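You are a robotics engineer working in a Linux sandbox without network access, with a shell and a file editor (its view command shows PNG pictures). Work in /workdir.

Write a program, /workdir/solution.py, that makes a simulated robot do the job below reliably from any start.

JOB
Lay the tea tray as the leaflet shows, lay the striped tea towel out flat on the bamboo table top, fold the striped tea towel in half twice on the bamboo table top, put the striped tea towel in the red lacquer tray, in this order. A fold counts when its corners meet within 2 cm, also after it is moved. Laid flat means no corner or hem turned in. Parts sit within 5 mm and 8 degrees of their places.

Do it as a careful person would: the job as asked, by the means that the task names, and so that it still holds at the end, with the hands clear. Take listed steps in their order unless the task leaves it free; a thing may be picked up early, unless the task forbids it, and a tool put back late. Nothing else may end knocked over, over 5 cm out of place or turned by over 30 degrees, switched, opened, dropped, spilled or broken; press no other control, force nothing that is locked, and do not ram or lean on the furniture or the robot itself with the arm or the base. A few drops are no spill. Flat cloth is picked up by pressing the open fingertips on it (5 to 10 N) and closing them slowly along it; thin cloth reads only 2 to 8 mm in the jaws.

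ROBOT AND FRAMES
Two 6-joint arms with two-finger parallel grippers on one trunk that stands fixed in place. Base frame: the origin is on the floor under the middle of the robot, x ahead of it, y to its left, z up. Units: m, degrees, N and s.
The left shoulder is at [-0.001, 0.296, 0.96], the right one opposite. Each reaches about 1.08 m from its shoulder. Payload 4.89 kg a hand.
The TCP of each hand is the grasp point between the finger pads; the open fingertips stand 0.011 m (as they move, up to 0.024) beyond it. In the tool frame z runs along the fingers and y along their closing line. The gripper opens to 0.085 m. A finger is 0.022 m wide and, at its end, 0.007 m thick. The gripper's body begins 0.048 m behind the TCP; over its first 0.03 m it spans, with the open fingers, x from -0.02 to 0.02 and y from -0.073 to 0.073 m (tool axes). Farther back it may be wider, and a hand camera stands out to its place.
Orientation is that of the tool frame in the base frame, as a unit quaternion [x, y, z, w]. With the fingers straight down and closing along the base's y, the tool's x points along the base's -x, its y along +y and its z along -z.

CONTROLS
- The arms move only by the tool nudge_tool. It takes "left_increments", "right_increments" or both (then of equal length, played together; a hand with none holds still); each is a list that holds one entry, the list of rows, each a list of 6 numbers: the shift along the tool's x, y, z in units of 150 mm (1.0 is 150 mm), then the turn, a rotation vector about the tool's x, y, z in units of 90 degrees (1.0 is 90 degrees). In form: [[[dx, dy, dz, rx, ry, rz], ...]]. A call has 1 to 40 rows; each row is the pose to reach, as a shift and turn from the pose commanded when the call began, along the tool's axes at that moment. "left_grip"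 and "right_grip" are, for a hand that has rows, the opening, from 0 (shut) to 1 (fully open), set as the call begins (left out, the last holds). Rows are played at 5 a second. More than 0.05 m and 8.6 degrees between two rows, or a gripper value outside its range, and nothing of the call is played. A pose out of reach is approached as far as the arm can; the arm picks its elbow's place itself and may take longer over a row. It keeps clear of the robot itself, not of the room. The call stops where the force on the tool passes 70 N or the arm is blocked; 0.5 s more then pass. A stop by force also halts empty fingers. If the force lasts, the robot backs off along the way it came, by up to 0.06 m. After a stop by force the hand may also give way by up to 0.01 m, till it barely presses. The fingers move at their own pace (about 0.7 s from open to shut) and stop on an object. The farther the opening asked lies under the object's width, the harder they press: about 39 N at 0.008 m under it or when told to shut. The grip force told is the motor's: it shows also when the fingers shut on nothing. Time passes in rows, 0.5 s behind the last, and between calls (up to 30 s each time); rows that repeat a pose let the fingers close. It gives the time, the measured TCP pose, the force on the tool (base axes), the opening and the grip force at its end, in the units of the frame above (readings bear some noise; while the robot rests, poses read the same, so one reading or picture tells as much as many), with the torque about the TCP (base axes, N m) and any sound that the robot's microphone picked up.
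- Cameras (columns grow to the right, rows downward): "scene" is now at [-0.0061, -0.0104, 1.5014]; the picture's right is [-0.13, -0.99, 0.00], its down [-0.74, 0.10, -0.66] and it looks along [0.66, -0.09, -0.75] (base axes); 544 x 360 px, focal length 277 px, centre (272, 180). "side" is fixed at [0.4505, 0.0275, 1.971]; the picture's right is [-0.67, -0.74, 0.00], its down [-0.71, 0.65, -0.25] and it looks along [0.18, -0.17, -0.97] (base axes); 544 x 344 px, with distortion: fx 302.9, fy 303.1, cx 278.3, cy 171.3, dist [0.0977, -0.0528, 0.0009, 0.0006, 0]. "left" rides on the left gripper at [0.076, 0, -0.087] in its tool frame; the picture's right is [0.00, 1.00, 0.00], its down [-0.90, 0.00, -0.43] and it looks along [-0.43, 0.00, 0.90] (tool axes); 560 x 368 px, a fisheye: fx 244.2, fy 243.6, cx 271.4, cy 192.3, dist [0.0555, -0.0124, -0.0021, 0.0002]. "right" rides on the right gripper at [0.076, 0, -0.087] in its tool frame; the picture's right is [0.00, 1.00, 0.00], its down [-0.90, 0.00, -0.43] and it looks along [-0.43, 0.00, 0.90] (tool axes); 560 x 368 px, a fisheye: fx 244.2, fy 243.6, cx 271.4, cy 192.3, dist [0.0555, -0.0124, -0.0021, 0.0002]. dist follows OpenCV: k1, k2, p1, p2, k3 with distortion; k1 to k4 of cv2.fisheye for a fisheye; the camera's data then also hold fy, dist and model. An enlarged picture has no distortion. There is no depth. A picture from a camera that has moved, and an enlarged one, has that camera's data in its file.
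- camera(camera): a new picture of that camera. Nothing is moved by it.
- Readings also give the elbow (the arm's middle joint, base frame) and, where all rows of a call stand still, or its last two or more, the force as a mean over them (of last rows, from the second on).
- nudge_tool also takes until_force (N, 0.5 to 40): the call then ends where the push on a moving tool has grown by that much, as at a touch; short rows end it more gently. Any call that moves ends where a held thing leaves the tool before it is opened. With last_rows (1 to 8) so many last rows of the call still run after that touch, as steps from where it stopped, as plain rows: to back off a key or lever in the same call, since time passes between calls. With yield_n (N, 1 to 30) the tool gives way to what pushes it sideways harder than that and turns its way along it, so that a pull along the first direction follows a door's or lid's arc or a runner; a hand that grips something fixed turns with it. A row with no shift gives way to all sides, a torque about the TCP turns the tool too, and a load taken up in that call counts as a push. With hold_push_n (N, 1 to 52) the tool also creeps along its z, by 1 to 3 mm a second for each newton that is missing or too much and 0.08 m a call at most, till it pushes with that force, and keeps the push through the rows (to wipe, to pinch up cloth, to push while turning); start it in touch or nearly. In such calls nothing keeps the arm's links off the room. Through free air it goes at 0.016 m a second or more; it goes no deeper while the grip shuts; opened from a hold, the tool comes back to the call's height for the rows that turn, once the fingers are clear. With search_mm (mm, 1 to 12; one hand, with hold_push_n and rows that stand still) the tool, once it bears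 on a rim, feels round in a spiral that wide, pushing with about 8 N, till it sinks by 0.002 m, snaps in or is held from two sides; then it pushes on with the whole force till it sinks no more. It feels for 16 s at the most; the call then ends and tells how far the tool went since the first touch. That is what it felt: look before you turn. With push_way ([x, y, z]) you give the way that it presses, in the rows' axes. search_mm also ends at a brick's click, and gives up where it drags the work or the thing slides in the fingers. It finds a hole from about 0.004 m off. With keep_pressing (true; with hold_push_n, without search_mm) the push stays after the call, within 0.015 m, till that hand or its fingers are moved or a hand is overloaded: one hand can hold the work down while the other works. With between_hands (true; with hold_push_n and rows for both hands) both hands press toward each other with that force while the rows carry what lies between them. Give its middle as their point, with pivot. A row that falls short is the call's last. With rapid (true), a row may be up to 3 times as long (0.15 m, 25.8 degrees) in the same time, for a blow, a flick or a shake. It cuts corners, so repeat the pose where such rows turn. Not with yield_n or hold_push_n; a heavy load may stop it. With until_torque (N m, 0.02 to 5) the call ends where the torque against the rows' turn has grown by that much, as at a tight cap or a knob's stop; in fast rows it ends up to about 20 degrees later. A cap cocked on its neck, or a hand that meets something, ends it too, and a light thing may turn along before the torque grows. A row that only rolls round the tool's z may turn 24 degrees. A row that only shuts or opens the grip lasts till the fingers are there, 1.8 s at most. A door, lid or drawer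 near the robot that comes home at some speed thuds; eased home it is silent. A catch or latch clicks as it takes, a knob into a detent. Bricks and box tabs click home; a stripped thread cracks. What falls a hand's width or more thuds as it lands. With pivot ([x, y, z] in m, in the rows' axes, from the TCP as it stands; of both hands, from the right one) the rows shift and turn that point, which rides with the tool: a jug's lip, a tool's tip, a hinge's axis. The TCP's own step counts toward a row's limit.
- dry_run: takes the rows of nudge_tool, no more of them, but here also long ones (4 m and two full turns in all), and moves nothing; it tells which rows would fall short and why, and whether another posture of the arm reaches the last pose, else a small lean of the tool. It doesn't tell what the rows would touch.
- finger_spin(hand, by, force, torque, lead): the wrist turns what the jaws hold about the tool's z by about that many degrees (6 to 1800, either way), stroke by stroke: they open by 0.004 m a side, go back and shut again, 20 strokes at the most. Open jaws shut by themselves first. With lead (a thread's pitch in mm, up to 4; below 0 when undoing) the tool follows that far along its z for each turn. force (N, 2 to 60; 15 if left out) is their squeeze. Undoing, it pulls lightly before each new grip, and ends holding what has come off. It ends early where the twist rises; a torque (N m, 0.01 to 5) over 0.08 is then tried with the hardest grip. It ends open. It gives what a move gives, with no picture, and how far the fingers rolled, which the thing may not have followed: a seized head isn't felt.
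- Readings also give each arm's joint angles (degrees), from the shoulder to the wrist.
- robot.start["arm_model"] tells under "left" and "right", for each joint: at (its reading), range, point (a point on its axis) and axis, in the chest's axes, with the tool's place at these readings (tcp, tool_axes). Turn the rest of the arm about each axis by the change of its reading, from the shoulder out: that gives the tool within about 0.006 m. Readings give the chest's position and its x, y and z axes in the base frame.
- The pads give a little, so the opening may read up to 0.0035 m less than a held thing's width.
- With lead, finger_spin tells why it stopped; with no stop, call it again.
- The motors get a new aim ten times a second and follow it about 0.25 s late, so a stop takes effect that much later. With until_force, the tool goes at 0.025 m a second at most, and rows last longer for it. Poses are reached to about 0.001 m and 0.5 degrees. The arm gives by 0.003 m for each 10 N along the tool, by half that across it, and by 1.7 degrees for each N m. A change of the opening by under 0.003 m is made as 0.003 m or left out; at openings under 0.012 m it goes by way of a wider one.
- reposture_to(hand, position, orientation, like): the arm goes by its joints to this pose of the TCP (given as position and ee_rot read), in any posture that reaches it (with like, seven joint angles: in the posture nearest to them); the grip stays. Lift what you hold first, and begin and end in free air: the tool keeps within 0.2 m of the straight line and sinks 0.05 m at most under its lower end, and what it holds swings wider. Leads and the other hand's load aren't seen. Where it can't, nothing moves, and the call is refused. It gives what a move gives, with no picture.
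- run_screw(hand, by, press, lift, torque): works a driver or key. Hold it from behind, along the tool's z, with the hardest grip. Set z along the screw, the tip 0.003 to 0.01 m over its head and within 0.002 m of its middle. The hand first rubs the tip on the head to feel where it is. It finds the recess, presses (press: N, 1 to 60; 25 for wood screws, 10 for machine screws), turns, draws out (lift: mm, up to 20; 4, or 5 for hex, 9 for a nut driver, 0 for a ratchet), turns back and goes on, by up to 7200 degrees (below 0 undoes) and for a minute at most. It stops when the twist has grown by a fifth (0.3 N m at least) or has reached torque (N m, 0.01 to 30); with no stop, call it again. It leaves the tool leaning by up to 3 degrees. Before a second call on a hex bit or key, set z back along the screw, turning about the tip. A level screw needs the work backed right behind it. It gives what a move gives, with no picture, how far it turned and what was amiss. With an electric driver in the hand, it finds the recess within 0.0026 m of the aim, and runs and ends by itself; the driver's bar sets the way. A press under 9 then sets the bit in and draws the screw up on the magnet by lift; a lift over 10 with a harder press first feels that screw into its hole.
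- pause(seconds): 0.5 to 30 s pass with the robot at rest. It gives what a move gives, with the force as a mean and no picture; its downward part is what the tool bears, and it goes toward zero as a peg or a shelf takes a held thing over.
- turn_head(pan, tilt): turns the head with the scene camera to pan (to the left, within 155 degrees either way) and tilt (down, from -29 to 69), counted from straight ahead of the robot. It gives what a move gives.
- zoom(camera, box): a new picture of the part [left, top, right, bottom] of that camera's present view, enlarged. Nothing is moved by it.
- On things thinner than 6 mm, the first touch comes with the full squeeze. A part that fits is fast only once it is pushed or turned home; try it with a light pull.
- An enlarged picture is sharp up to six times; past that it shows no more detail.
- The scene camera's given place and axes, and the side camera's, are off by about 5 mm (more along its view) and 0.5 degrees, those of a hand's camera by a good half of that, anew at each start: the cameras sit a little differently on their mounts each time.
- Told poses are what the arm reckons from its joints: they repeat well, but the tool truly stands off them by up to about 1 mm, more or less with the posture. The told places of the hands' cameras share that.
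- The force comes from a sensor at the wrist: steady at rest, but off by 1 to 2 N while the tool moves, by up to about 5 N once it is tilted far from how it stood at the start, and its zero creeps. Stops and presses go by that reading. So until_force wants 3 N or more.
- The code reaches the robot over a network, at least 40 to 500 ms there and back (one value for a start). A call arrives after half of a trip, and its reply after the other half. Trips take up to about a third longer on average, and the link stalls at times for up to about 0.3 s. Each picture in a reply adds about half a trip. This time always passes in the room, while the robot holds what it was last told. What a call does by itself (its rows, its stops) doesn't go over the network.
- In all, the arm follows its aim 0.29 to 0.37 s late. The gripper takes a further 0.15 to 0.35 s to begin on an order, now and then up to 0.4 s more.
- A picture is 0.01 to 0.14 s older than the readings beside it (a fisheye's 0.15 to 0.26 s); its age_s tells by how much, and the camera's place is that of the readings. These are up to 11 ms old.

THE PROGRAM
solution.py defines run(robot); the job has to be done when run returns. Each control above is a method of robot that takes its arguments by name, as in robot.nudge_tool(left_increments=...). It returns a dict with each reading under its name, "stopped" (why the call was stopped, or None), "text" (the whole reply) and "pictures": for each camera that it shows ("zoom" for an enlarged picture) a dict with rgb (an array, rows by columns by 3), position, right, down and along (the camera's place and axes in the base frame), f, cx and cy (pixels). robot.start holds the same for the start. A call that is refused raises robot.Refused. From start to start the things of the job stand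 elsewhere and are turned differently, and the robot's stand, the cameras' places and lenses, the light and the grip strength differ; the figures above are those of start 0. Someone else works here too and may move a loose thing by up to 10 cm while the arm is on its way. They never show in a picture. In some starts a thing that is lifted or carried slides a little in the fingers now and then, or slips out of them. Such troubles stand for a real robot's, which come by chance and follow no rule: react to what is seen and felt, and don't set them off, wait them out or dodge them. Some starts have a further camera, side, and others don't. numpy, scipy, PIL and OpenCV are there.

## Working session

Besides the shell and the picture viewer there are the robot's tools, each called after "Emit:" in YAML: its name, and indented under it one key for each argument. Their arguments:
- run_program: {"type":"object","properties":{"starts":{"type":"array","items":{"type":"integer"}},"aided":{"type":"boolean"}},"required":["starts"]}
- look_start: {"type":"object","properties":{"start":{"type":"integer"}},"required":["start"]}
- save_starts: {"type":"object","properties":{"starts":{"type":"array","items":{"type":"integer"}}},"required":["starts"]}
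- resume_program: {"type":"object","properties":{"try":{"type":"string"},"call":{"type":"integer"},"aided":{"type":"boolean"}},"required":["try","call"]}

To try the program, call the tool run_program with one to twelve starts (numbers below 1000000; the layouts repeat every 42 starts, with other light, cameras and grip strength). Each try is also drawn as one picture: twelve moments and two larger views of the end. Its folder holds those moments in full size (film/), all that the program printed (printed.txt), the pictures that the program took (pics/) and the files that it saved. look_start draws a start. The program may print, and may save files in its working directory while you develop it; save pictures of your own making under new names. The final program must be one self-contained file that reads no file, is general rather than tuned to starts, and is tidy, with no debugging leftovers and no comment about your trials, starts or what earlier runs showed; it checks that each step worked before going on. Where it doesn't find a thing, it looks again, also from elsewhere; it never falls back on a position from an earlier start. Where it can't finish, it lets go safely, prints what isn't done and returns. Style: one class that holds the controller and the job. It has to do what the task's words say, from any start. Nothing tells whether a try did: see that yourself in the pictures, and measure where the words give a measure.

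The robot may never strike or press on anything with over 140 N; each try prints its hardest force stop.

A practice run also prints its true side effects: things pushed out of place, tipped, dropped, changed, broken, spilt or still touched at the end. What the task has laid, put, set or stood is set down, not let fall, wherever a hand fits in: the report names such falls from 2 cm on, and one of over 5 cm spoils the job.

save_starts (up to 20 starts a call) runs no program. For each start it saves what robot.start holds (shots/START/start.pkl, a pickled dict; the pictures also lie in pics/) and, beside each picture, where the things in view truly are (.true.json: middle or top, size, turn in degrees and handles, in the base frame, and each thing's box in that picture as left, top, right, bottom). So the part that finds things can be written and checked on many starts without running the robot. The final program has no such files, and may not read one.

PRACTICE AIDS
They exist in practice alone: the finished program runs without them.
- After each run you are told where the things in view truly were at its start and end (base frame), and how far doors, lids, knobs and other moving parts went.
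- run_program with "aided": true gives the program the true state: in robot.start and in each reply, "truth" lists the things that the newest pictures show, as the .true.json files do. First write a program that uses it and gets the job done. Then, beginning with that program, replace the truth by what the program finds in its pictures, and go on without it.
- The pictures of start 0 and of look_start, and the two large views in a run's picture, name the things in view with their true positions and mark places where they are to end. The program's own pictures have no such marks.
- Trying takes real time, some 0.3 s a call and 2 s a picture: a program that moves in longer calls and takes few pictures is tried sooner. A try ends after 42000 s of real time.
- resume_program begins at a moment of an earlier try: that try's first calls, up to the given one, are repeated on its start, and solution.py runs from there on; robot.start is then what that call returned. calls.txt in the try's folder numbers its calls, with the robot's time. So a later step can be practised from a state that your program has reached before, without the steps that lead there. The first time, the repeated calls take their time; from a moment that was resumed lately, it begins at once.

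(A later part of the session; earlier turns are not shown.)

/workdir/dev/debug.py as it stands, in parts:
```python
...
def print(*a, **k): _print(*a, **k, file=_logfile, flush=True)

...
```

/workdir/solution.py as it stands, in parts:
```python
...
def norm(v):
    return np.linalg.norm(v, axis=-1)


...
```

Emit:
run_program:
  starts: [612,630,634,638,642,646,650,656,658,662,667,670]
  aided: false

```text
start 612: the program ran to its end; ended at 1089 s after 416 calls; force stops 0; side effects: none; picture: runs/097_start612/film.png
truly, at the start (base frame, m): clay teapot middle [0.55, -0.48, 0.767], turned -93.0 degrees; teapot lid middle [0.537, -0.194, 0.754], turned 132.0 degrees; small tea cup middle [0.469, -0.513, 0.756], turned -104.0 degrees; small tea cup middle [0.427, -0.385, 0.756], turned 93.0 degrees; small tea cup middle [0.537, -0.365, 0.756], turned 121.0 degrees; striped tea towel middle [0.709, -0.128, 0.763], its own corners [[0.733, -0.017, 0.741], [0.678, -0.126, 0.741], [0.695, -0.248, 0.741], [0.827, -0.088, 0.77]], 24% lying open; towel tray top [0.529, 0.182, 0.744], turned -87.0 degrees; red lacquer tray middle [0.529, 0.182, 0.749], turned -87.0 degrees; tea tray middle [0.684, -0.435, 0.751], turned -90.0 degrees
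truly, at the end (base frame, m): clay teapot middle [0.686, -0.493, 0.785], turned -91.0 degrees; teapot lid middle [0.688, -0.493, 0.82], turned 132.0 degrees; small tea cup middle [0.651, -0.419, 0.774], turned -59.0 degrees; small tea cup middle [0.652, -0.356, 0.774], turned 93.0 degrees; small tea cup middle [0.709, -0.388, 0.774], turned 120.0 degrees; striped tea towel middle [0.531, 0.178, 0.749], its own corners [[0.599, 0.269, 0.747], [0.597, 0.269, 0.754], [0.592, 0.26, 0.745], [0.588, 0.262, 0.746]], 26% lying open; bamboo table top top [0.734, -0.12, 0.74], turned -90.0 degrees; towel tray top [0.529, 0.182, 0.744], turned -87.0 degrees; red lacquer tray middle [0.529, 0.182, 0.749], turned -87.0 degrees; tea tray middle [0.684, -0.435, 0.751], turned -90.0 degrees

start 630: the program ran to its end; ended at 724 s after 304 calls; force stops 0; side effects: none; picture: runs/097_start630/film.png
truly, at the start (base frame, m): clay teapot middle [0.616, -0.485, 0.767], turned -85.0 degrees; teapot lid middle [0.533, -0.399, 0.754], turned -167.0 degrees; small tea cup middle [0.576, -0.161, 0.756], turned -163.0 degrees; small tea cup middle [0.538, -0.29, 0.756], turned 76.0 degrees; small tea cup middle [0.773, -0.27, 0.756], turned 49.0 degrees; striped tea towel middle [0.71, -0.041, 0.76], its own corners [[0.745, 0.074, 0.741], [0.672, -0.015, 0.742], [0.694, -0.167, 0.741], [0.753, 0.017, 0.758]], 23% lying open; bamboo table top top [0.834, -0.12, 0.74], turned -90.0 degrees; towel tray top [0.635, 0.181, 0.744], turned -89.0 degrees; red lacquer tray middle [0.635, 0.181, 0.749], turned -89.0 degrees
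truly, at the end (base frame, m): clay teapot middle [0.785, -0.492, 0.785], turned -90.0 degrees; teapot lid middle [0.785, -0.493, 0.82], turned -166.0 degrees; small tea cup middle [0.751, -0.355, 0.774], turned -158.0 degrees; small tea cup middle [0.751, -0.419, 0.774], turned 75.0 degrees; small tea cup middle [0.809, -0.389, 0.774], turned 50.0 degrees; striped tea towel middle [0.64, 0.179, 0.748], its own corners [[0.707, 0.26, 0.745], [0.702, 0.262, 0.748], [0.713, 0.266, 0.75], [0.705, 0.268, 0.751]], 26% lying open; bamboo table top top [0.834, -0.12, 0.74], turned -90.0 degrees; towel tray top [0.635, 0.181, 0.744], turned -89.0 degrees; red lacquer tray middle [0.635, 0.181, 0.749], turned -89.0 degrees; tea tray middle [0.784, -0.435, 0.751], turned -90.0 degrees

start 634: the program ran to its end; ended at 847 s after 331 calls; force stops 0; side effects: none; picture: runs/097_start634/film.png
truly, at the start (base frame, m): clay teapot middle [0.586, -0.478, 0.767], turned -97.0 degrees; teapot lid middle [0.485, -0.519, 0.754], turned 23.0 degrees; small tea cup middle [0.546, -0.186, 0.756], turned 105.0 degrees; small tea cup middle [0.608, -0.259, 0.756], turned -179.0 degrees; small tea cup middle [0.708, -0.261, 0.756], turned -96.0 degrees; striped tea towel middle [0.73, -0.127, 0.762], its own corners [[0.754, -0.006, 0.741], [0.693, -0.126, 0.741], [0.723, -0.236, 0.741], [0.776, -0.078, 0.764]], 21% lying open; bamboo table top top [0.784, -0.12, 0.74], turned -90.0 degrees; towel tray top [0.718, 0.2, 0.744], turned -95.0 degrees; red lacquer tray middle [0.718, 0.2, 0.749], turned -95.0 degrees; tea tray middle [0.734, -0.435, 0.751], turned -90.0 degrees
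truly, at the end (base frame, m): clay teapot middle [0.734, -0.493, 0.785], turned -90.0 degrees; teapot lid middle [0.734, -0.493, 0.82], turned 22.0 degrees; small tea cup middle [0.701, -0.356, 0.774], turned 105.0 degrees; small tea cup middle [0.701, -0.42, 0.774], turned -179.0 degrees; small tea cup middle [0.761, -0.388, 0.774], turned -94.0 degrees; striped tea towel middle [0.729, 0.197, 0.748], its own corners [[0.808, 0.28, 0.745], [0.806, 0.275, 0.755], [0.806, 0.269, 0.745], [0.805, 0.27, 0.746]], 27% lying open; bamboo table top top [0.784, -0.12, 0.74], turned -90.0 degrees; towel tray top [0.718, 0.2, 0.744], turned -95.0 degrees; tea tray middle [0.734, -0.435, 0.751], turned -90.0 degrees; red lacquer tray middle [0.718, 0.2, 0.749], turned -95.0 degrees

start 638: the program ran to its end; ended at 859 s after 357 calls; force stops 0; side effects: none; picture: runs/097_start638/film.png
truly, at the start (base frame, m): clay teapot middle [0.593, -0.569, 0.767], turned -103.0 degrees; teapot lid middle [0.478, -0.639, 0.754], turned 170.0 degrees; small tea cup middle [0.502, -0.568, 0.756], turned -91.0 degrees; small tea cup middle [0.572, -0.383, 0.756], turned -13.0 degrees; small tea cup middle [0.5, -0.295, 0.756], turned -27.0 degrees; striped tea towel middle [0.749, -0.217, 0.761], its own corners [[0.777, -0.1, 0.741], [0.714, -0.203, 0.741], [0.746, -0.324, 0.741], [0.808, -0.193, 0.769]], 22% lying open; towel tray top [0.585, 0.105, 0.744], turned -95.0 degrees; red lacquer tray middle [0.585, 0.105, 0.749], turned -95.0 degrees; tea tray middle [0.734, -0.535, 0.751], turned -90.0 degrees
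truly, at the end (base frame, m): clay teapot middle [0.732, -0.594, 0.785], turned -90.0 degrees; teapot lid middle [0.731, -0.593, 0.82], turned 174.0 degrees; small tea cup middle [0.7, -0.518, 0.774], turned -91.0 degrees; small tea cup middle [0.759, -0.486, 0.774], turned -13.0 degrees; small tea cup middle [0.699, -0.455, 0.774], turned -27.0 degrees; striped tea towel middle [0.59, 0.106, 0.748], its own corners [[0.663, 0.183, 0.745], [0.661, 0.185, 0.749], [0.667, 0.184, 0.75], [0.664, 0.184, 0.752]], 26% lying open; bamboo table top top [0.784, -0.22, 0.74], turned -90.0 degrees; towel tray top [0.585, 0.105, 0.744], turned -95.0 degrees; red lacquer tray middle [0.585, 0.105, 0.749], turned -95.0 degrees; tea tray middle [0.734, -0.535, 0.751], turned -90.0 degrees

start 642: the program ran to its end; ended at 1251 s after 421 calls; force stops 0; side effects: none; picture: runs/097_start642/film.png
truly, at the start (base frame, m): clay teapot middle [0.595, -0.522, 0.767], turned -85.0 degrees; teapot lid middle [0.5, -0.485, 0.754], turned 109.0 degrees; small tea cup middle [0.499, -0.274, 0.756], turned -19.0 degrees; small tea cup middle [0.484, -0.382, 0.756], turned 6.0 degrees; small tea cup middle [0.602, -0.37, 0.756], turned -97.0 degrees; striped tea towel middle [0.748, -0.158, 0.758], its own corners [[0.764, -0.031, 0.741], [0.705, -0.145, 0.742], [0.754, -0.277, 0.741], [0.803, -0.103, 0.754]], 24% lying open; bamboo table top top [0.784, -0.12, 0.74], turned -90.0 degrees; towel tray top [0.649, 0.164, 0.744], turned -88.0 degrees; red lacquer tray middle [0.649, 0.164, 0.749], turned -88.0 degrees; tea tray middle [0.734, -0.435, 0.751], turned -90.0 degrees
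truly, at the end (base frame, m): clay teapot middle [0.736, -0.493, 0.785], turned -90.0 degrees; teapot lid middle [0.737, -0.493, 0.82], turned 109.0 degrees; small tea cup middle [0.702, -0.354, 0.774], turned -19.0 degrees; small tea cup middle [0.7, -0.418, 0.774], turned 7.0 degrees; small tea cup middle [0.76, -0.388, 0.774], turned -97.0 degrees; striped tea towel middle [0.663, 0.175, 0.748], its own corners [[0.732, 0.262, 0.748], [0.728, 0.259, 0.756], [0.726, 0.257, 0.745], [0.727, 0.26, 0.746]], 26% lying open; bamboo table top top [0.784, -0.12, 0.74], turned -90.0 degrees; towel tray top [0.649, 0.164, 0.744], turned -88.0 degrees; red lacquer tray middle [0.649, 0.164, 0.749], turned -88.0 degrees; tea tray middle [0.734, -0.435, 0.751], turned -90.0 degrees
Taking the towel anew: the fold came out uneven.

start 646: the program ran to its end; ended at 848 s after 330 calls; force stops 0; side effects: none; picture: runs/097_start646/film.png
truly, at the start (base frame, m): clay teapot middle [0.594, -0.468, 0.767], turned -88.0 degrees; teapot lid middle [0.497, -0.507, 0.754], turned -124.0 degrees; small tea cup middle [0.496, -0.425, 0.756], turned -100.0 degrees; small tea cup middle [0.528, -0.216, 0.756], turned -176.0 degrees; small tea cup middle [0.685, -0.263, 0.756], turned 53.0 degrees; striped tea towel middle [0.694, -0.056, 0.761], its own corners [[0.688, 0.055, 0.741], [0.654, -0.061, 0.742], [0.687, -0.172, 0.741], [0.7, 0.007, 0.77]], 19% lying open; bamboo table top top [0.784, -0.12, 0.74], turned -90.0 degrees; towel tray top [0.66, 0.197, 0.744], turned -88.0 degrees; red lacquer tray middle [0.66, 0.197, 0.749], turned -88.0 degrees; tea tray middle [0.734, -0.435, 0.751], turned -90.0 degrees
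truly, at the end (base frame, m): clay teapot middle [0.733, -0.493, 0.785], turned -91.0 degrees; teapot lid middle [0.733, -0.492, 0.82], turned -125.0 degrees; small tea cup middle [0.701, -0.418, 0.774], turned -100.0 degrees; small tea cup middle [0.701, -0.355, 0.774], turned -176.0 degrees; small tea cup middle [0.76, -0.387, 0.774], turned 53.0 degrees; striped tea towel middle [0.661, 0.197, 0.749], its own corners [[0.726, 0.279, 0.745], [0.721, 0.282, 0.753], [0.729, 0.285, 0.756], [0.725, 0.287, 0.756]], 26% lying open; bamboo table top top [0.784, -0.12, 0.74], turned -90.0 degrees; towel tray top [0.66, 0.197, 0.744], turned -88.0 degrees; red lacquer tray middle [0.66, 0.197, 0.749], turned -88.0 degrees; tea tray middle [0.734, -0.435, 0.751], turned -90.0 degrees

start 650: the program ran to its end; ended at 745 s after 279 calls; force stops 0; side effects: none; picture: runs/097_start650/film.png
truly, at the start (base frame, m): clay teapot middle [0.634, -0.532, 0.767], turned -67.0 degrees; teapot lid middle [0.526, -0.587, 0.754], turned -65.0 degrees; small tea cup middle [0.56, -0.379, 0.756], turned -168.0 degrees; small tea cup middle [0.669, -0.343, 0.756], turned 90.0 degrees; small tea cup middle [0.652, -0.415, 0.756], turned -90.0 degrees; striped tea towel middle [0.719, -0.133, 0.763], its own corners [[0.761, -0.028, 0.741], [0.679, -0.122, 0.741], [0.7, -0.248, 0.741], [0.835, -0.099, 0.766]], 22% lying open; bamboo table top top [0.834, -0.17, 0.74], turned -90.0 degrees; towel tray top [0.641, 0.124, 0.744], turned -98.0 degrees; red lacquer tray middle [0.641, 0.124, 0.749], turned -98.0 degrees
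truly, at the end (base frame, m): clay teapot middle [0.784, -0.543, 0.785], turned -90.0 degrees; teapot lid middle [0.784, -0.543, 0.82], turned -65.0 degrees; small tea cup middle [0.751, -0.405, 0.774], turned -168.0 degrees; small tea cup middle [0.751, -0.468, 0.774], turned 89.0 degrees; small tea cup middle [0.809, -0.437, 0.774], turned -91.0 degrees; striped tea towel middle [0.641, 0.127, 0.748], its own corners [[0.722, 0.195, 0.745], [0.717, 0.199, 0.747], [0.725, 0.2, 0.748], [0.72, 0.201, 0.75]], 26% lying open; bamboo table top top [0.834, -0.17, 0.74], turned -90.0 degrees; towel tray top [0.641, 0.124, 0.744], turned -98.0 degrees; red lacquer tray middle [0.641, 0.124, 0.749], turned -98.0 degrees; tea tray middle [0.784, -0.485, 0.751], turned -90.0 degrees

start 656: the program ran to its end; ended at 691 s after 276 calls; force stops 0; side effects: none; picture: runs/097_start656/film.png
truly, at the start (base frame, m): clay teapot middle [0.673, -0.514, 0.767], turned -75.0 degrees; teapot lid middle [0.579, -0.516, 0.754], turned 167.0 degrees; small tea cup middle [0.566, -0.257, 0.756], turned 96.0 degrees; small tea cup middle [0.601, -0.359, 0.756], turned -93.0 degrees; small tea cup middle [0.725, -0.304, 0.756], turned -47.0 degrees; striped tea towel middle [0.773, -0.126, 0.758], its own corners [[0.792, -0.015, 0.741], [0.73, -0.116, 0.742], [0.764, -0.24, 0.741], [0.821, -0.072, 0.751]], 22% lying open; bamboo table top top [0.884, -0.17, 0.74], turned -90.0 degrees; towel tray top [0.723, 0.145, 0.744], turned -100.0 degrees; red lacquer tray middle [0.723, 0.145, 0.749], turned -100.0 degrees
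truly, at the end (base frame, m): clay teapot middle [0.835, -0.543, 0.785], turned -90.0 degrees; teapot lid middle [0.835, -0.543, 0.82], turned 167.0 degrees; small tea cup middle [0.801, -0.404, 0.774], turned 96.0 degrees; small tea cup middle [0.801, -0.467, 0.774], turned -92.0 degrees; small tea cup middle [0.86, -0.436, 0.774], turned -47.0 degrees; striped tea towel middle [0.728, 0.148, 0.748], its own corners [[0.814, 0.215, 0.746], [0.808, 0.215, 0.745], [0.808, 0.219, 0.756], [0.809, 0.222, 0.747]], 27% lying open; bamboo table top top [0.884, -0.17, 0.74], turned -90.0 degrees; towel tray top [0.723, 0.145, 0.744], turned -100.0 degrees; red lacquer tray middle [0.723, 0.145, 0.749], turned -100.0 degrees; tea tray middle [0.834, -0.485, 0.751], turned -90.0 degrees

start 658: the program ran to its end; ended at 883 s after 310 calls; force stops 0; side effects: none; picture: runs/097_start658/film.png
truly, at the start (base frame, m): clay teapot middle [0.659, -0.525, 0.767], turned -83.0 degrees; teapot lid middle [0.552, -0.587, 0.754], turned 0.0 degrees; small tea cup middle [0.547, -0.46, 0.756], turned -78.0 degrees; small tea cup middle [0.54, -0.303, 0.756], turned 109.0 degrees; small tea cup middle [0.632, -0.27, 0.756], turned 166.0 degrees; striped tea towel middle [0.744, -0.143, 0.758], its own corners [[0.784, -0.031, 0.741], [0.702, -0.133, 0.741], [0.735, -0.252, 0.741], [0.865, -0.089, 0.762]], 27% lying open; bamboo table top top [0.834, -0.17, 0.74], turned -90.0 degrees; towel tray top [0.656, 0.153, 0.744], turned -94.0 degrees; red lacquer tray middle [0.656, 0.153, 0.749], turned -94.0 degrees
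truly, at the end (base frame, m): clay teapot middle [0.785, -0.543, 0.785], turned -91.0 degrees; teapot lid middle [0.785, -0.544, 0.82], turned 0.0 degrees; small tea cup middle [0.809, -0.436, 0.774], turned -76.0 degrees; small tea cup middle [0.752, -0.405, 0.774], turned 109.0 degrees; small tea cup middle [0.751, -0.466, 0.774], turned 166.0 degrees; striped tea towel middle [0.661, 0.156, 0.748], its own corners [[0.734, 0.234, 0.752], [0.741, 0.232, 0.75], [0.737, 0.231, 0.748], [0.736, 0.233, 0.745]], 26% lying open; bamboo table top top [0.834, -0.17, 0.74], turned -90.0 degrees; towel tray top [0.656, 0.153, 0.744], turned -94.0 degrees; red lacquer tray middle [0.656, 0.153, 0.749], turned -94.0 degrees; tea tray middle [0.784, -0.485, 0.751], turned -90.0 degrees

start 662: the program ran to its end; ended at 718 s after 284 calls; force stops 0; side effects: none; picture: runs/097_start662/film.png
truly, at the start (base frame, m): clay teapot middle [0.561, -0.144, 0.767], turned -20.0 degrees; teapot lid middle [0.525, -0.487, 0.754], turned 175.0 degrees; small tea cup middle [0.62, -0.346, 0.756], turned -82.0 degrees; small tea cup middle [0.499, -0.389, 0.756], turned -14.0 degrees; small tea cup middle [0.525, -0.309, 0.756], turned -14.0 degrees; striped tea towel middle [0.676, -0.13, 0.762], its own corners [[0.661, -0.02, 0.741], [0.639, -0.139, 0.741], [0.7, -0.256, 0.742], [0.699, -0.058, 0.755]], 22% lying open; bamboo table top top [0.784, -0.12, 0.74], turned -90.0 degrees; towel tray top [0.615, 0.191, 0.744], turned -93.0 degrees; red lacquer tray middle [0.615, 0.191, 0.749], turned -93.0 degrees; tea tray middle [0.734, -0.435, 0.751], turned -90.0 degrees
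truly, at the end (base frame, m): clay teapot middle [0.733, -0.491, 0.785], turned -90.0 degrees; teapot lid middle [0.732, -0.49, 0.82], turned 174.0 degrees; small tea cup middle [0.76, -0.386, 0.774], turned -84.0 degrees; small tea cup middle [0.7, -0.419, 0.774], turned -15.0 degrees; small tea cup middle [0.701, -0.356, 0.774], turned -11.0 degrees; striped tea towel middle [0.618, 0.196, 0.748], its own corners [[0.688, 0.272, 0.745], [0.686, 0.275, 0.746], [0.695, 0.275, 0.746], [0.688, 0.275, 0.752]], 26% lying open; bamboo table top top [0.784, -0.12, 0.74], turned -90.0 degrees; towel tray top [0.615, 0.191, 0.744], turned -93.0 degrees; red lacquer tray middle [0.615, 0.191, 0.749], turned -93.0 degrees; tea tray middle [0.734, -0.435, 0.751], turned -90.0 degrees

start 667: the program ran to its end; ended at 1430 s after 475 calls; force stops 0; side effects: none; picture: runs/097_start667/film.png
truly, at the start (base frame, m): clay teapot middle [0.692, -0.479, 0.767], turned -113.0 degrees; teapot lid middle [0.561, -0.496, 0.754], turned -40.0 degrees; small tea cup middle [0.702, -0.232, 0.756], turned 122.0 degrees; small tea cup middle [0.601, -0.258, 0.756], turned 85.0 degrees; small tea cup middle [0.695, -0.359, 0.756], turned -138.0 degrees; striped tea towel middle [0.852, -0.057, 0.76], its own corners [[0.891, 0.043, 0.741], [0.811, -0.048, 0.741], [0.823, -0.17, 0.741], [0.969, -0.01, 0.768]], 23% lying open; bamboo table top top [0.884, -0.12, 0.74], turned -90.0 degrees; towel tray top [0.825, 0.224, 0.744], turned -89.0 degrees; red lacquer tray middle [0.825, 0.224, 0.749], turned -89.0 degrees; tea tray middle [0.834, -0.435, 0.751], turned -90.0 degrees
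truly, at the end (base frame, m): clay teapot middle [0.834, -0.494, 0.785], turned -91.0 degrees; teapot lid middle [0.833, -0.494, 0.82], turned -40.0 degrees; small tea cup middle [0.801, -0.419, 0.774], turned 121.0 degrees; small tea cup middle [0.8, -0.355, 0.774], turned 85.0 degrees; small tea cup middle [0.86, -0.387, 0.774], turned -138.0 degrees; striped tea towel middle [0.839, 0.22, 0.748], its own corners [[0.901, 0.31, 0.749], [0.897, 0.309, 0.747], [0.902, 0.31, 0.756], [0.901, 0.31, 0.751]], 26% lying open; bamboo table top top [0.884, -0.12, 0.74], turned -90.0 degrees; towel tray top [0.825, 0.224, 0.744], turned -89.0 degrees; tea tray middle [0.834, -0.435, 0.751], turned -90.0 degrees; red lacquer tray middle [0.825, 0.224, 0.749], turned -89.0 degrees

start 670: the program ran to its end; ended at 884 s after 343 calls; force stops 0; side effects: none; picture: runs/097_start670/film.png
truly, at the start (base frame, m): clay teapot middle [0.589, -0.463, 0.767], turned -87.0 degrees; teapot lid middle [0.503, -0.503, 0.754], turned 33.0 degrees; small tea cup middle [0.487, -0.351, 0.756], turned -94.0 degrees; small tea cup middle [0.531, -0.228, 0.756], turned -36.0 degrees; small tea cup middle [0.601, -0.339, 0.756], turned -35.0 degrees; striped tea towel middle [0.763, -0.116, 0.762], its own corners [[0.788, -0.002, 0.741], [0.73, -0.112, 0.741], [0.737, -0.232, 0.741], [0.808, -0.061, 0.756]], 22% lying open; bamboo table top top [0.784, -0.12, 0.74], turned -90.0 degrees; towel tray top [0.613, 0.209, 0.744], turned -91.0 degrees; red lacquer tray middle [0.613, 0.209, 0.749], turned -91.0 degrees; tea tray middle [0.734, -0.435, 0.751], turned -90.0 degrees
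truly, at the end (base frame, m): clay teapot middle [0.734, -0.493, 0.785], turned -91.0 degrees; teapot lid middle [0.734, -0.493, 0.82], turned 32.0 degrees; small tea cup middle [0.7, -0.418, 0.774], turned -94.0 degrees; small tea cup middle [0.702, -0.356, 0.774], turned -36.0 degrees; small tea cup middle [0.76, -0.387, 0.774], turned -35.0 degrees; striped tea towel middle [0.617, 0.212, 0.749], its own corners [[0.687, 0.291, 0.766], [0.687, 0.293, 0.765], [0.684, 0.292, 0.761], [0.675, 0.282, 0.745]], 27% lying open; bamboo table top top [0.784, -0.12, 0.74], turned -90.0 degrees; towel tray top [0.613, 0.209, 0.744], turned -91.0 degrees; red lacquer tray middle [0.613, 0.209, 0.749], turned -91.0 degrees; tea tray middle [0.734, -0.435, 0.751], turned -90.0 degrees
```

```bash
cd /workdir && cat > dev/v097.py <<'EOF'
import numpy as np
D={
612:((.684,-.435),(.686,-.493),(.688,-.493),[(.651,-.419),(.652,-.356),(.709,-.388)],[[0.599,0.269,0.747],[0.597,0.269,0.754],[0.592,0.26,0.745],[0.588,0.262,0.746]],(.529,.182,-87)),
630:((.784,-.435),(.785,-.492),(.785,-.493),[(.751,-.355),(.751,-.419),(.809,-.389)],[[0.707,0.26,0.745],[0.702,0.262,0.748],[0.713,0.266,0.75],[0.705,0.268,0.751]],(.635,.181,-89)),
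634:((.734,-.435),(.734,-.493),(.734,-.493),[(.701,-.356),(.701,-.42),(.761,-.388)],[[0.808,0.28,0.745],[0.806,0.275,0.755],[0.806,0.269,0.745],[0.805,0.27,0.746]],(.718,.2,-95)),
638:((.734,-.535),(.732,-.594),(.731,-.593),[(.7,-.518),(.759,-.486),(.699,-.455)],[[0.663,0.183,0.745],[0.661,0.185,0.749],[0.667,0.184,0.75],[0.664,0.184,0.752]],(.585,.105,-95)),
642:((.734,-.435),(.736,-.493),(.737,-.493),[(.702,-.354),(.7,-.418),(.76,-.388)],[[0.732,0.262,0.748],[0.728,0.259,0.756],[0.726,0.257,0.745],[0.727,0.26,0.746]],(.649,.164,-88)),
646:((.734,-.435),(.733,-.493),(.733,-.492),[(.701,-.418),(.701,-.355),(.76,-.387)],[[0.726,0.279,0.745],[0.721,0.282,0.753],[0.729,0.285,0.756],[0.725,0.287,0.756]],(.66,.197,-88)),
650:((.784,-.485),(.784,-.543),(.784,-.543),[(.751,-.405),(.751,-.468),(.809,-.437)],[[0.722,0.195,0.745],[0.717,0.199,0.747],[0.725,0.2,0.748],[0.72,0.201,0.75]],(.641,.124,-98)),
656:((.834,-.485),(.835,-.543),(.835,-.543),[(.801,-.404),(.801,-.467),(.86,-.436)],[[0.814,0.215,0.746],[0.808,0.215,0.745],[0.808,0.219,0.756],[0.809,0.222,0.747]],(.723,.145,-100)),
658:((.784,-.485),(.785,-.543),(.785,-.544),[(.809,-.436),(.752,-.405),(.751,-.466)],[[0.734,0.234,0.752],[0.741,0.232,0.75],[0.737,0.231,0.748],[0.736,0.233,0.745]],(.656,.153,-94)),
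662:((.734,-.435),(.733,-.491),(.732,-.49),[(.76,-.386),(.7,-.419),(.701,-.356)],[[0.688,0.272,0.745],[0.686,0.275,0.746],[0.695,0.275,0.746],[0.688,0.275,0.752]],(.615,.191,-93)),
667:((.834,-.435),(.834,-.494),(.833,-.494),[(.801,-.419),(.8,-.355),(.86,-.387)],[[0.901,0.31,0.749],[0.897,0.309,0.747],[0.902,0.31,0.756],[0.901,0.31,0.751]],(.825,.224,-89)),
670:((.734,-.435),(.734,-.493),(.734,-.493),[(.7,-.418),(.702,-.356),(.76,-.387)],[[0.687,0.291,0.766],[0.687,0.293,0.765],[0.684,0.292,0.761],[0.675,0.282,0.745]],(.613,.209,-91))}
R=np.array([(-0.0565,0),(0.0495,-0.026),(0.018,0.0335),(0.0805,0.0335)])-(.0017,0); R=np.c_[-R[:,1],R[:,0]]
n=lambda v:np.linalg.norm(v,axis=-1)
for k,(t,p,l,c,C,r) in D.items():
    P=np.array(t)+R; C=np.array(C); a=np.radians(r[2]+90); loc=(C[:,:2]-r[:2])@np.array([[np.cos(a),-np.sin(a)],[np.sin(a),np.cos(a)]])
    print(k,'pot %.1f lid %.1f cups %.1f | corners 3D %.0f level %.0f | inside rim %.0f'%(1e3*n(P[0]-p),1e3*n(P[0]-l),1e3*n(np.array(c)[:,None]-P[1:]).min(1).max(),1e3*n(C[:,None]-C).max(),1e3*n(C[:,None,:2]-C[:,:2]).max(),1e3*((.1225,.1075)-abs(loc)).min()))
EOF
python3 dev/v097.py; sed 's/096/097/g' dev/flat096.py > dev/flat097.py && python3 dev/flat097.py
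python3 - <<'EOF'
from PIL import Image, ImageDraw
import glob, os
ds=sorted(glob.glob('/workdir/runs/097_*'))
M=Image.new('RGB',(4*450,3*450))
for i,d in enumerate(ds):
    ps=sorted(glob.glob(d+'/pics/*.png'),key=lambda p:int(os.path.basename(p).split('_')[0]))
    k=max(j for j,p in enumerate(ps) if p.endswith('_right.png'))
    im=Image.open(ps[k-1]).convert('RGB').resize((450,450),Image.LANCZOS).rotate(180); ImageDraw.Draw(im).text((4,4),d[-3:]+' '+os.path.basename(ps[k-1]),fill='blue')
    M.paste(im,(i%4*450,i//4*450))
M.save('/workdir/dev/end097.png')
EOF
sed -n '1694,1812p' solution.py
```

```text
612 pot 2.0 lid 4.0 cups 1.5 | corners 3D 14 level 13 | inside rim 24
630 pot 1.6 lid 1.0 cups 2.1 | corners 3D 12 level 12 | inside rim 22
634 pot 0.2 lid 0.2 cups 1.4 | corners 3D 12 level 11 | inside rim 20
638 pot 2.2 lid 3.0 cups 1.9 | corners 3D 7 level 6 | inside rim 21
642 pot 2.0 lid 3.0 cups 2.7 | corners 3D 11 level 8 | inside rim 12
646 pot 1.0 lid 1.6 cups 1.3 | corners 3D 14 level 9 | inside rim 20
650 pot 0.2 lid 0.2 cups 1.3 | corners 3D 8 level 8 | inside rim 20
656 pot 1.0 lid 1.0 cups 2.3 | corners 3D 12 level 9 | inside rim 17
658 pot 1.0 lid 1.3 cups 2.7 | corners 3D 8 level 7 | inside rim 21
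662 pot 2.4 lid 3.8 cups 1.2 | corners 3D 9 level 9 | inside rim 19
667 pot 0.8 lid 1.3 cups 1.3 | corners 3D 10 level 5 | inside rim 23
670 pot 0.2 lid 0.2 cups 1.5 | corners 3D 26 level 16 | inside rim 22
612 330_zoom.json covered 0.993 sides [358. 290. 351. 297.] uneven 2.1 gaps [1.3 3.4 2.1 2.7]
630 219_zoom.json covered 0.973 sides [351. 287. 353. 291.] uneven 2.2 gaps [2.1 2.2 0.2 4.2]
634 270_zoom.json covered 0.993 sides [353. 295. 353. 295.] uneven 2.2 gaps [4.  1.5 3.2 3.4]
638 296_zoom.json covered 0.976 sides [349. 291. 352. 291.] uneven 1.5 gaps [2.8 1.3 1.4 2.2]
642 366_zoom.json covered 1.042 sides [365. 298. 361. 304.] uneven 2.6 gaps [5.3 1.5 1.5 2.6]
646 267_zoom.json covered 1.001 sides [355. 295. 357. 294.] uneven 1.2 gaps [4.1 1.8 1.  2.8]
650 199_zoom.json covered 0.983 sides [355. 288. 352. 295.] uneven 2.4 gaps [5.3 0.5 2.3 2.1]
656 209_zoom.json covered 0.978 sides [356. 288. 348. 295.] uneven 1.9 gaps [3.7 2.8 0.5 4.8]
658 244_zoom.json covered 1.001 sides [354. 293. 355. 298.] uneven 1.4 gaps [3.1 1.8 2.3 3.6]
662 217_zoom.json covered 0.983 sides [357. 288. 351. 294.] uneven 1.5 gaps [2.4 2.  1.5 2.3]
667 410_zoom.json covered 0.993 sides [354. 294. 354. 294.] uneven 1.4 gaps [3.3 0.5 3.  2.4]
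670 282_zoom.json covered 0.974 sides [354. 286. 348. 296.] uneven 1.6 gaps [2.9 3.8 2.4 5. ]
[0.355 0.298]
    def jutting(self, size, lengths):
        """The towel's corners at the table's edge. The near ones droop, so they are reckoned from the far ones."""
        sheet = self.folded(size, slack=0.04, blunt=0.04)
        sheet[[0, 3]] = sheet[[1, 2]] + lengths * unit(sheet[0] + sheet[3] - sheet[1] - sheet[2])
        return sheet

    def scoop_poses(self, hand, widest, side, best, leaning, lower=-1):
        """The poses that lead the lower finger down beside a jutting corner, under it, and up with it."""
        for lean, way in [(leaning - less, best - SIDE[hand] * off) for less in (0, 5) for off in range(0, 19, 2)]:
            # A hand that has to lean over the table keeps its knuckle above it.
            poses, deepest = [], -0.01 if abs(way) > 92 else -np.inf
            for inside, height, share in SCOOPING:
                spot, opening = vec(self.front, side - inside * SIDE[hand], TABLE + max(height, deepest)), share * widest
                p = pose(spot, way + 90 * lower, lean * towards(way))
                p = p - pose(axes(p) @ (0, lower * opening / 2, fingertip(opening)))
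                hull = p[:3] + hand_hull(opening) @ axes(p).T
                lowest = hull[hull[:, 2] < TABLE + 0.003]
                poses.append(p + pose((self.front - EDGE_GAP - lowest[:, 0].max()) * X))
            if all(self.possible(hand, p, PINCH) for p in [above(poses[0], 0.06), *poses]):
                return poses
        raise RuntimeError(f"the {hand} hand can't reach under the towel's end")

    def feel_edge(self):
        """Corrects the place of the table's front edge by a light touch, since the fingers must pass close by it."""
        self.rest("right")
        beside = self.scoop_poses("left", SCOOP_OPENING, self.lane + 0.1, *SCOOP["left"])[3]
        self.travel({"left": beside - pose(0.008 * X)}, TABLE + 0.1, grip=SCOOP_OPENING)
        touched = self.go("left", beside + pose(0.012 * X), speed=0.004, until_force=3.5)
        error = (self.at("left") - beside)[0] - EDGE_GAP - TOUCH_GIVE
        self.go("left", beside - pose(0.008 * X), speed=0.05)
        if touched and abs(error) < 0.007:
            self.front += error

    def scoop(self, corners, widest, layers):
        """Takes jutting corners by their faces, and tells whether it got them with all their layers.
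        One hand shuts before the other, which might else draw the cloth out of it."""
        poses = {h: self.scoop_poses(h, widest, *how) for h, how in corners.items()}
        self.travel({h: way[0] for h, way in poses.items()}, TABLE + 0.1, grip=widest)
        for hands, stage in [(poses, k) for k in range(1, 6)] + [([h], k) for h in poses for k in (6, 7)]:
            step, share = {h: [poses[h][stage]] for h in hands}, SCOOPING[stage][2]
            # Cloth that settles between the closing fingers may stop a move once.
            if all(self.move(step, 0.05, grip=share * widest, hold=1 if share else 3) for _ in range(2)):
                raise RuntimeError("a hand was stopped at the table's edge")
        if set(poses) <= set(self.holding(layers)):
            return True
        self.move({h: [way[3], way[0]] for h, way in poses.items()}, 0.03, grip=widest)
        return False

    def second_fold(self, sheet, skew):
        """Takes one end of the towel by its corners and turns it over like a page, then smooths the loose corners.
        The skew is how much longer one diagonal of the flat towel was; the outermost corner is then another one."""
        for sheet in self.turn_to_edge(sheet, HALVED[::-1], -1, self.lane + 0.04):
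            corners = {"left": sheet[3] - (0, 0.006), "right": sheet[0]}
            if self.scoop({h: (corner[1], *SCOOP[h]) for h, corner in corners.items()}, SCOOP_OPENING, layers=2):
                break
        half, paths = (self.tip("left")[1] - self.tip("right")[1]) / 2 - 0.001, {}
        for hand, (way, lean) in SCOOP.items():
            start = self.tip(hand) - 0.003 * SIDE[hand] * Y
            end = vec(sheet[1:3].mean(0) + SIDE[hand] * half * unit(sheet[2] - sheet[1]), TABLE + 0.006)
            end[:2] += corners[hand][0] - start[0] + 0.006 + 0.45 * skew, -0.0025
            held, last = vec(way - 90, lean * towards(way)), vec(TURNED[hand], 0, -BRUSH * SIDE[hand])
            paths[hand] = [self.leaned(hand, start + share * (end - start) + (0, -SIDE[hand] * slack, height), yaw, lean, 0)
                           for share, height, rolled, slack, flatter in PAGE
                           for yaw, *lean in [held + rolled * (last - held) - flatter * SIDE[hand] * Z]]
        self.carry(paths, speed=0.1, hold=1)
        self.set_grip(HANDS, 0.02, hold=4)
        self.move({h: [self.shifted(h, (0, 0.032 * SIDE[h], 0.008))] for h in HANDS}, speed=0.05)
        self.stroke_out(self.folded(QUARTERED[::-1], blunt=(0.013, 0.016, 0.025, 0.013)), 2, 0.052, folded=True)
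        return self.folded(QUARTERED[::-1], blunt=(0.013, 0.016, 0.013, 0.013))

    def slip_off(self, hands, by):
        """Opens the fingers just enough to leave a fold lying, and draws them away."""
        self.move({h: [self.shifted(h, 0.007 * Z)] for h in hands}, speed=0.01, grip=0.022, hold=4)
        self.lift_off(hands, by, speed=0.06)

    def folded(self, size, **tolerances):
        sheet = lies_as(self.survey(), size, **tolerances)
        if sheet is None:
            raise RuntimeError("the fold came out uneven")
        return sheet

    def put_in_tray(self, sheet):
        """Takes the folded towel where its corners meet and draws it low over the rim, so that it never hangs.
        It trails like a cart, and so comes square in the tray at the end of a pull along the diagonal."""
        for attempt, sheet in enumerate(self.turn_to_edge(sheet, QUARTERED, 1, self.lane)):
            self.find_red_tray()
            self.rest("right")
            deeper = 0.009 if attempt else 0.004
            if self.scoop({"left": (sheet[3, 1] - deeper, -45, 40, 1)}, OPEN, layers=4):
                break
        middle, turn = self.red_tray
        yaw, goal = self.at("left")[3], vec(middle, TABLE) + rot(Z, turn) @ (0.05, 0.068 - deeper, 0.013)
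        spots, swings = min((trailing_track(self.tip("left"), goal, turn + way) for way in range(38, 58, 2)),
                            key=lambda track: abs(track[1][-1] - turn + 87))
        path = [self.leaned("left", spot, yaw + swing, BRUSH * towards(yaw + swing - 90), 0)
                for spot, swing in zip(spots, swings)]
        self.carry({"left": path}, speed=0.06, turn=25, hold=1)
        self.slip_off(["left"], vec(0.025 * towards(turn + 45), 0.035))
        self.settle_in_tray()

    def settle_in_tray(self):
        """Sees that the towel lies folded within the tray, and slides it to the middle if it hangs over the rim."""
        for _ in range(3):
            middle = self.red_tray[0]
            pic = self.look_down(middle - (0, 0.08), 0.45, 0.25)
            view = towel_view(pic, middle, 0.2, self.front, height=RED_FLOOR + 0.004)
            sheet = lies_as(view, QUARTERED[::-1], blunt=(0.013, 0.016, 0.0085, 0.013), over=(0.007, 0.012))
            if sheet is None:
                break
            middle, turn = self.red_tray = find_red_tray(pic, middle) or self.find_red_tray()
            if depth_in(self.red_tray, sheet).min() > -0.003:
                return
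            spin = turn + 90 - heading(sheet[2:].sum(0) - sheet[:2].sum(0))
            self.slide(sheet.mean(0), 0, [vec(middle + 0.008 * unit(middle - sheet.mean(0)), spin)])
        raise RuntimeError("the towel came to lie untidily in the tray")

    # ---------------------------------------------------------------- the job

    def put_towel_away(self):
```

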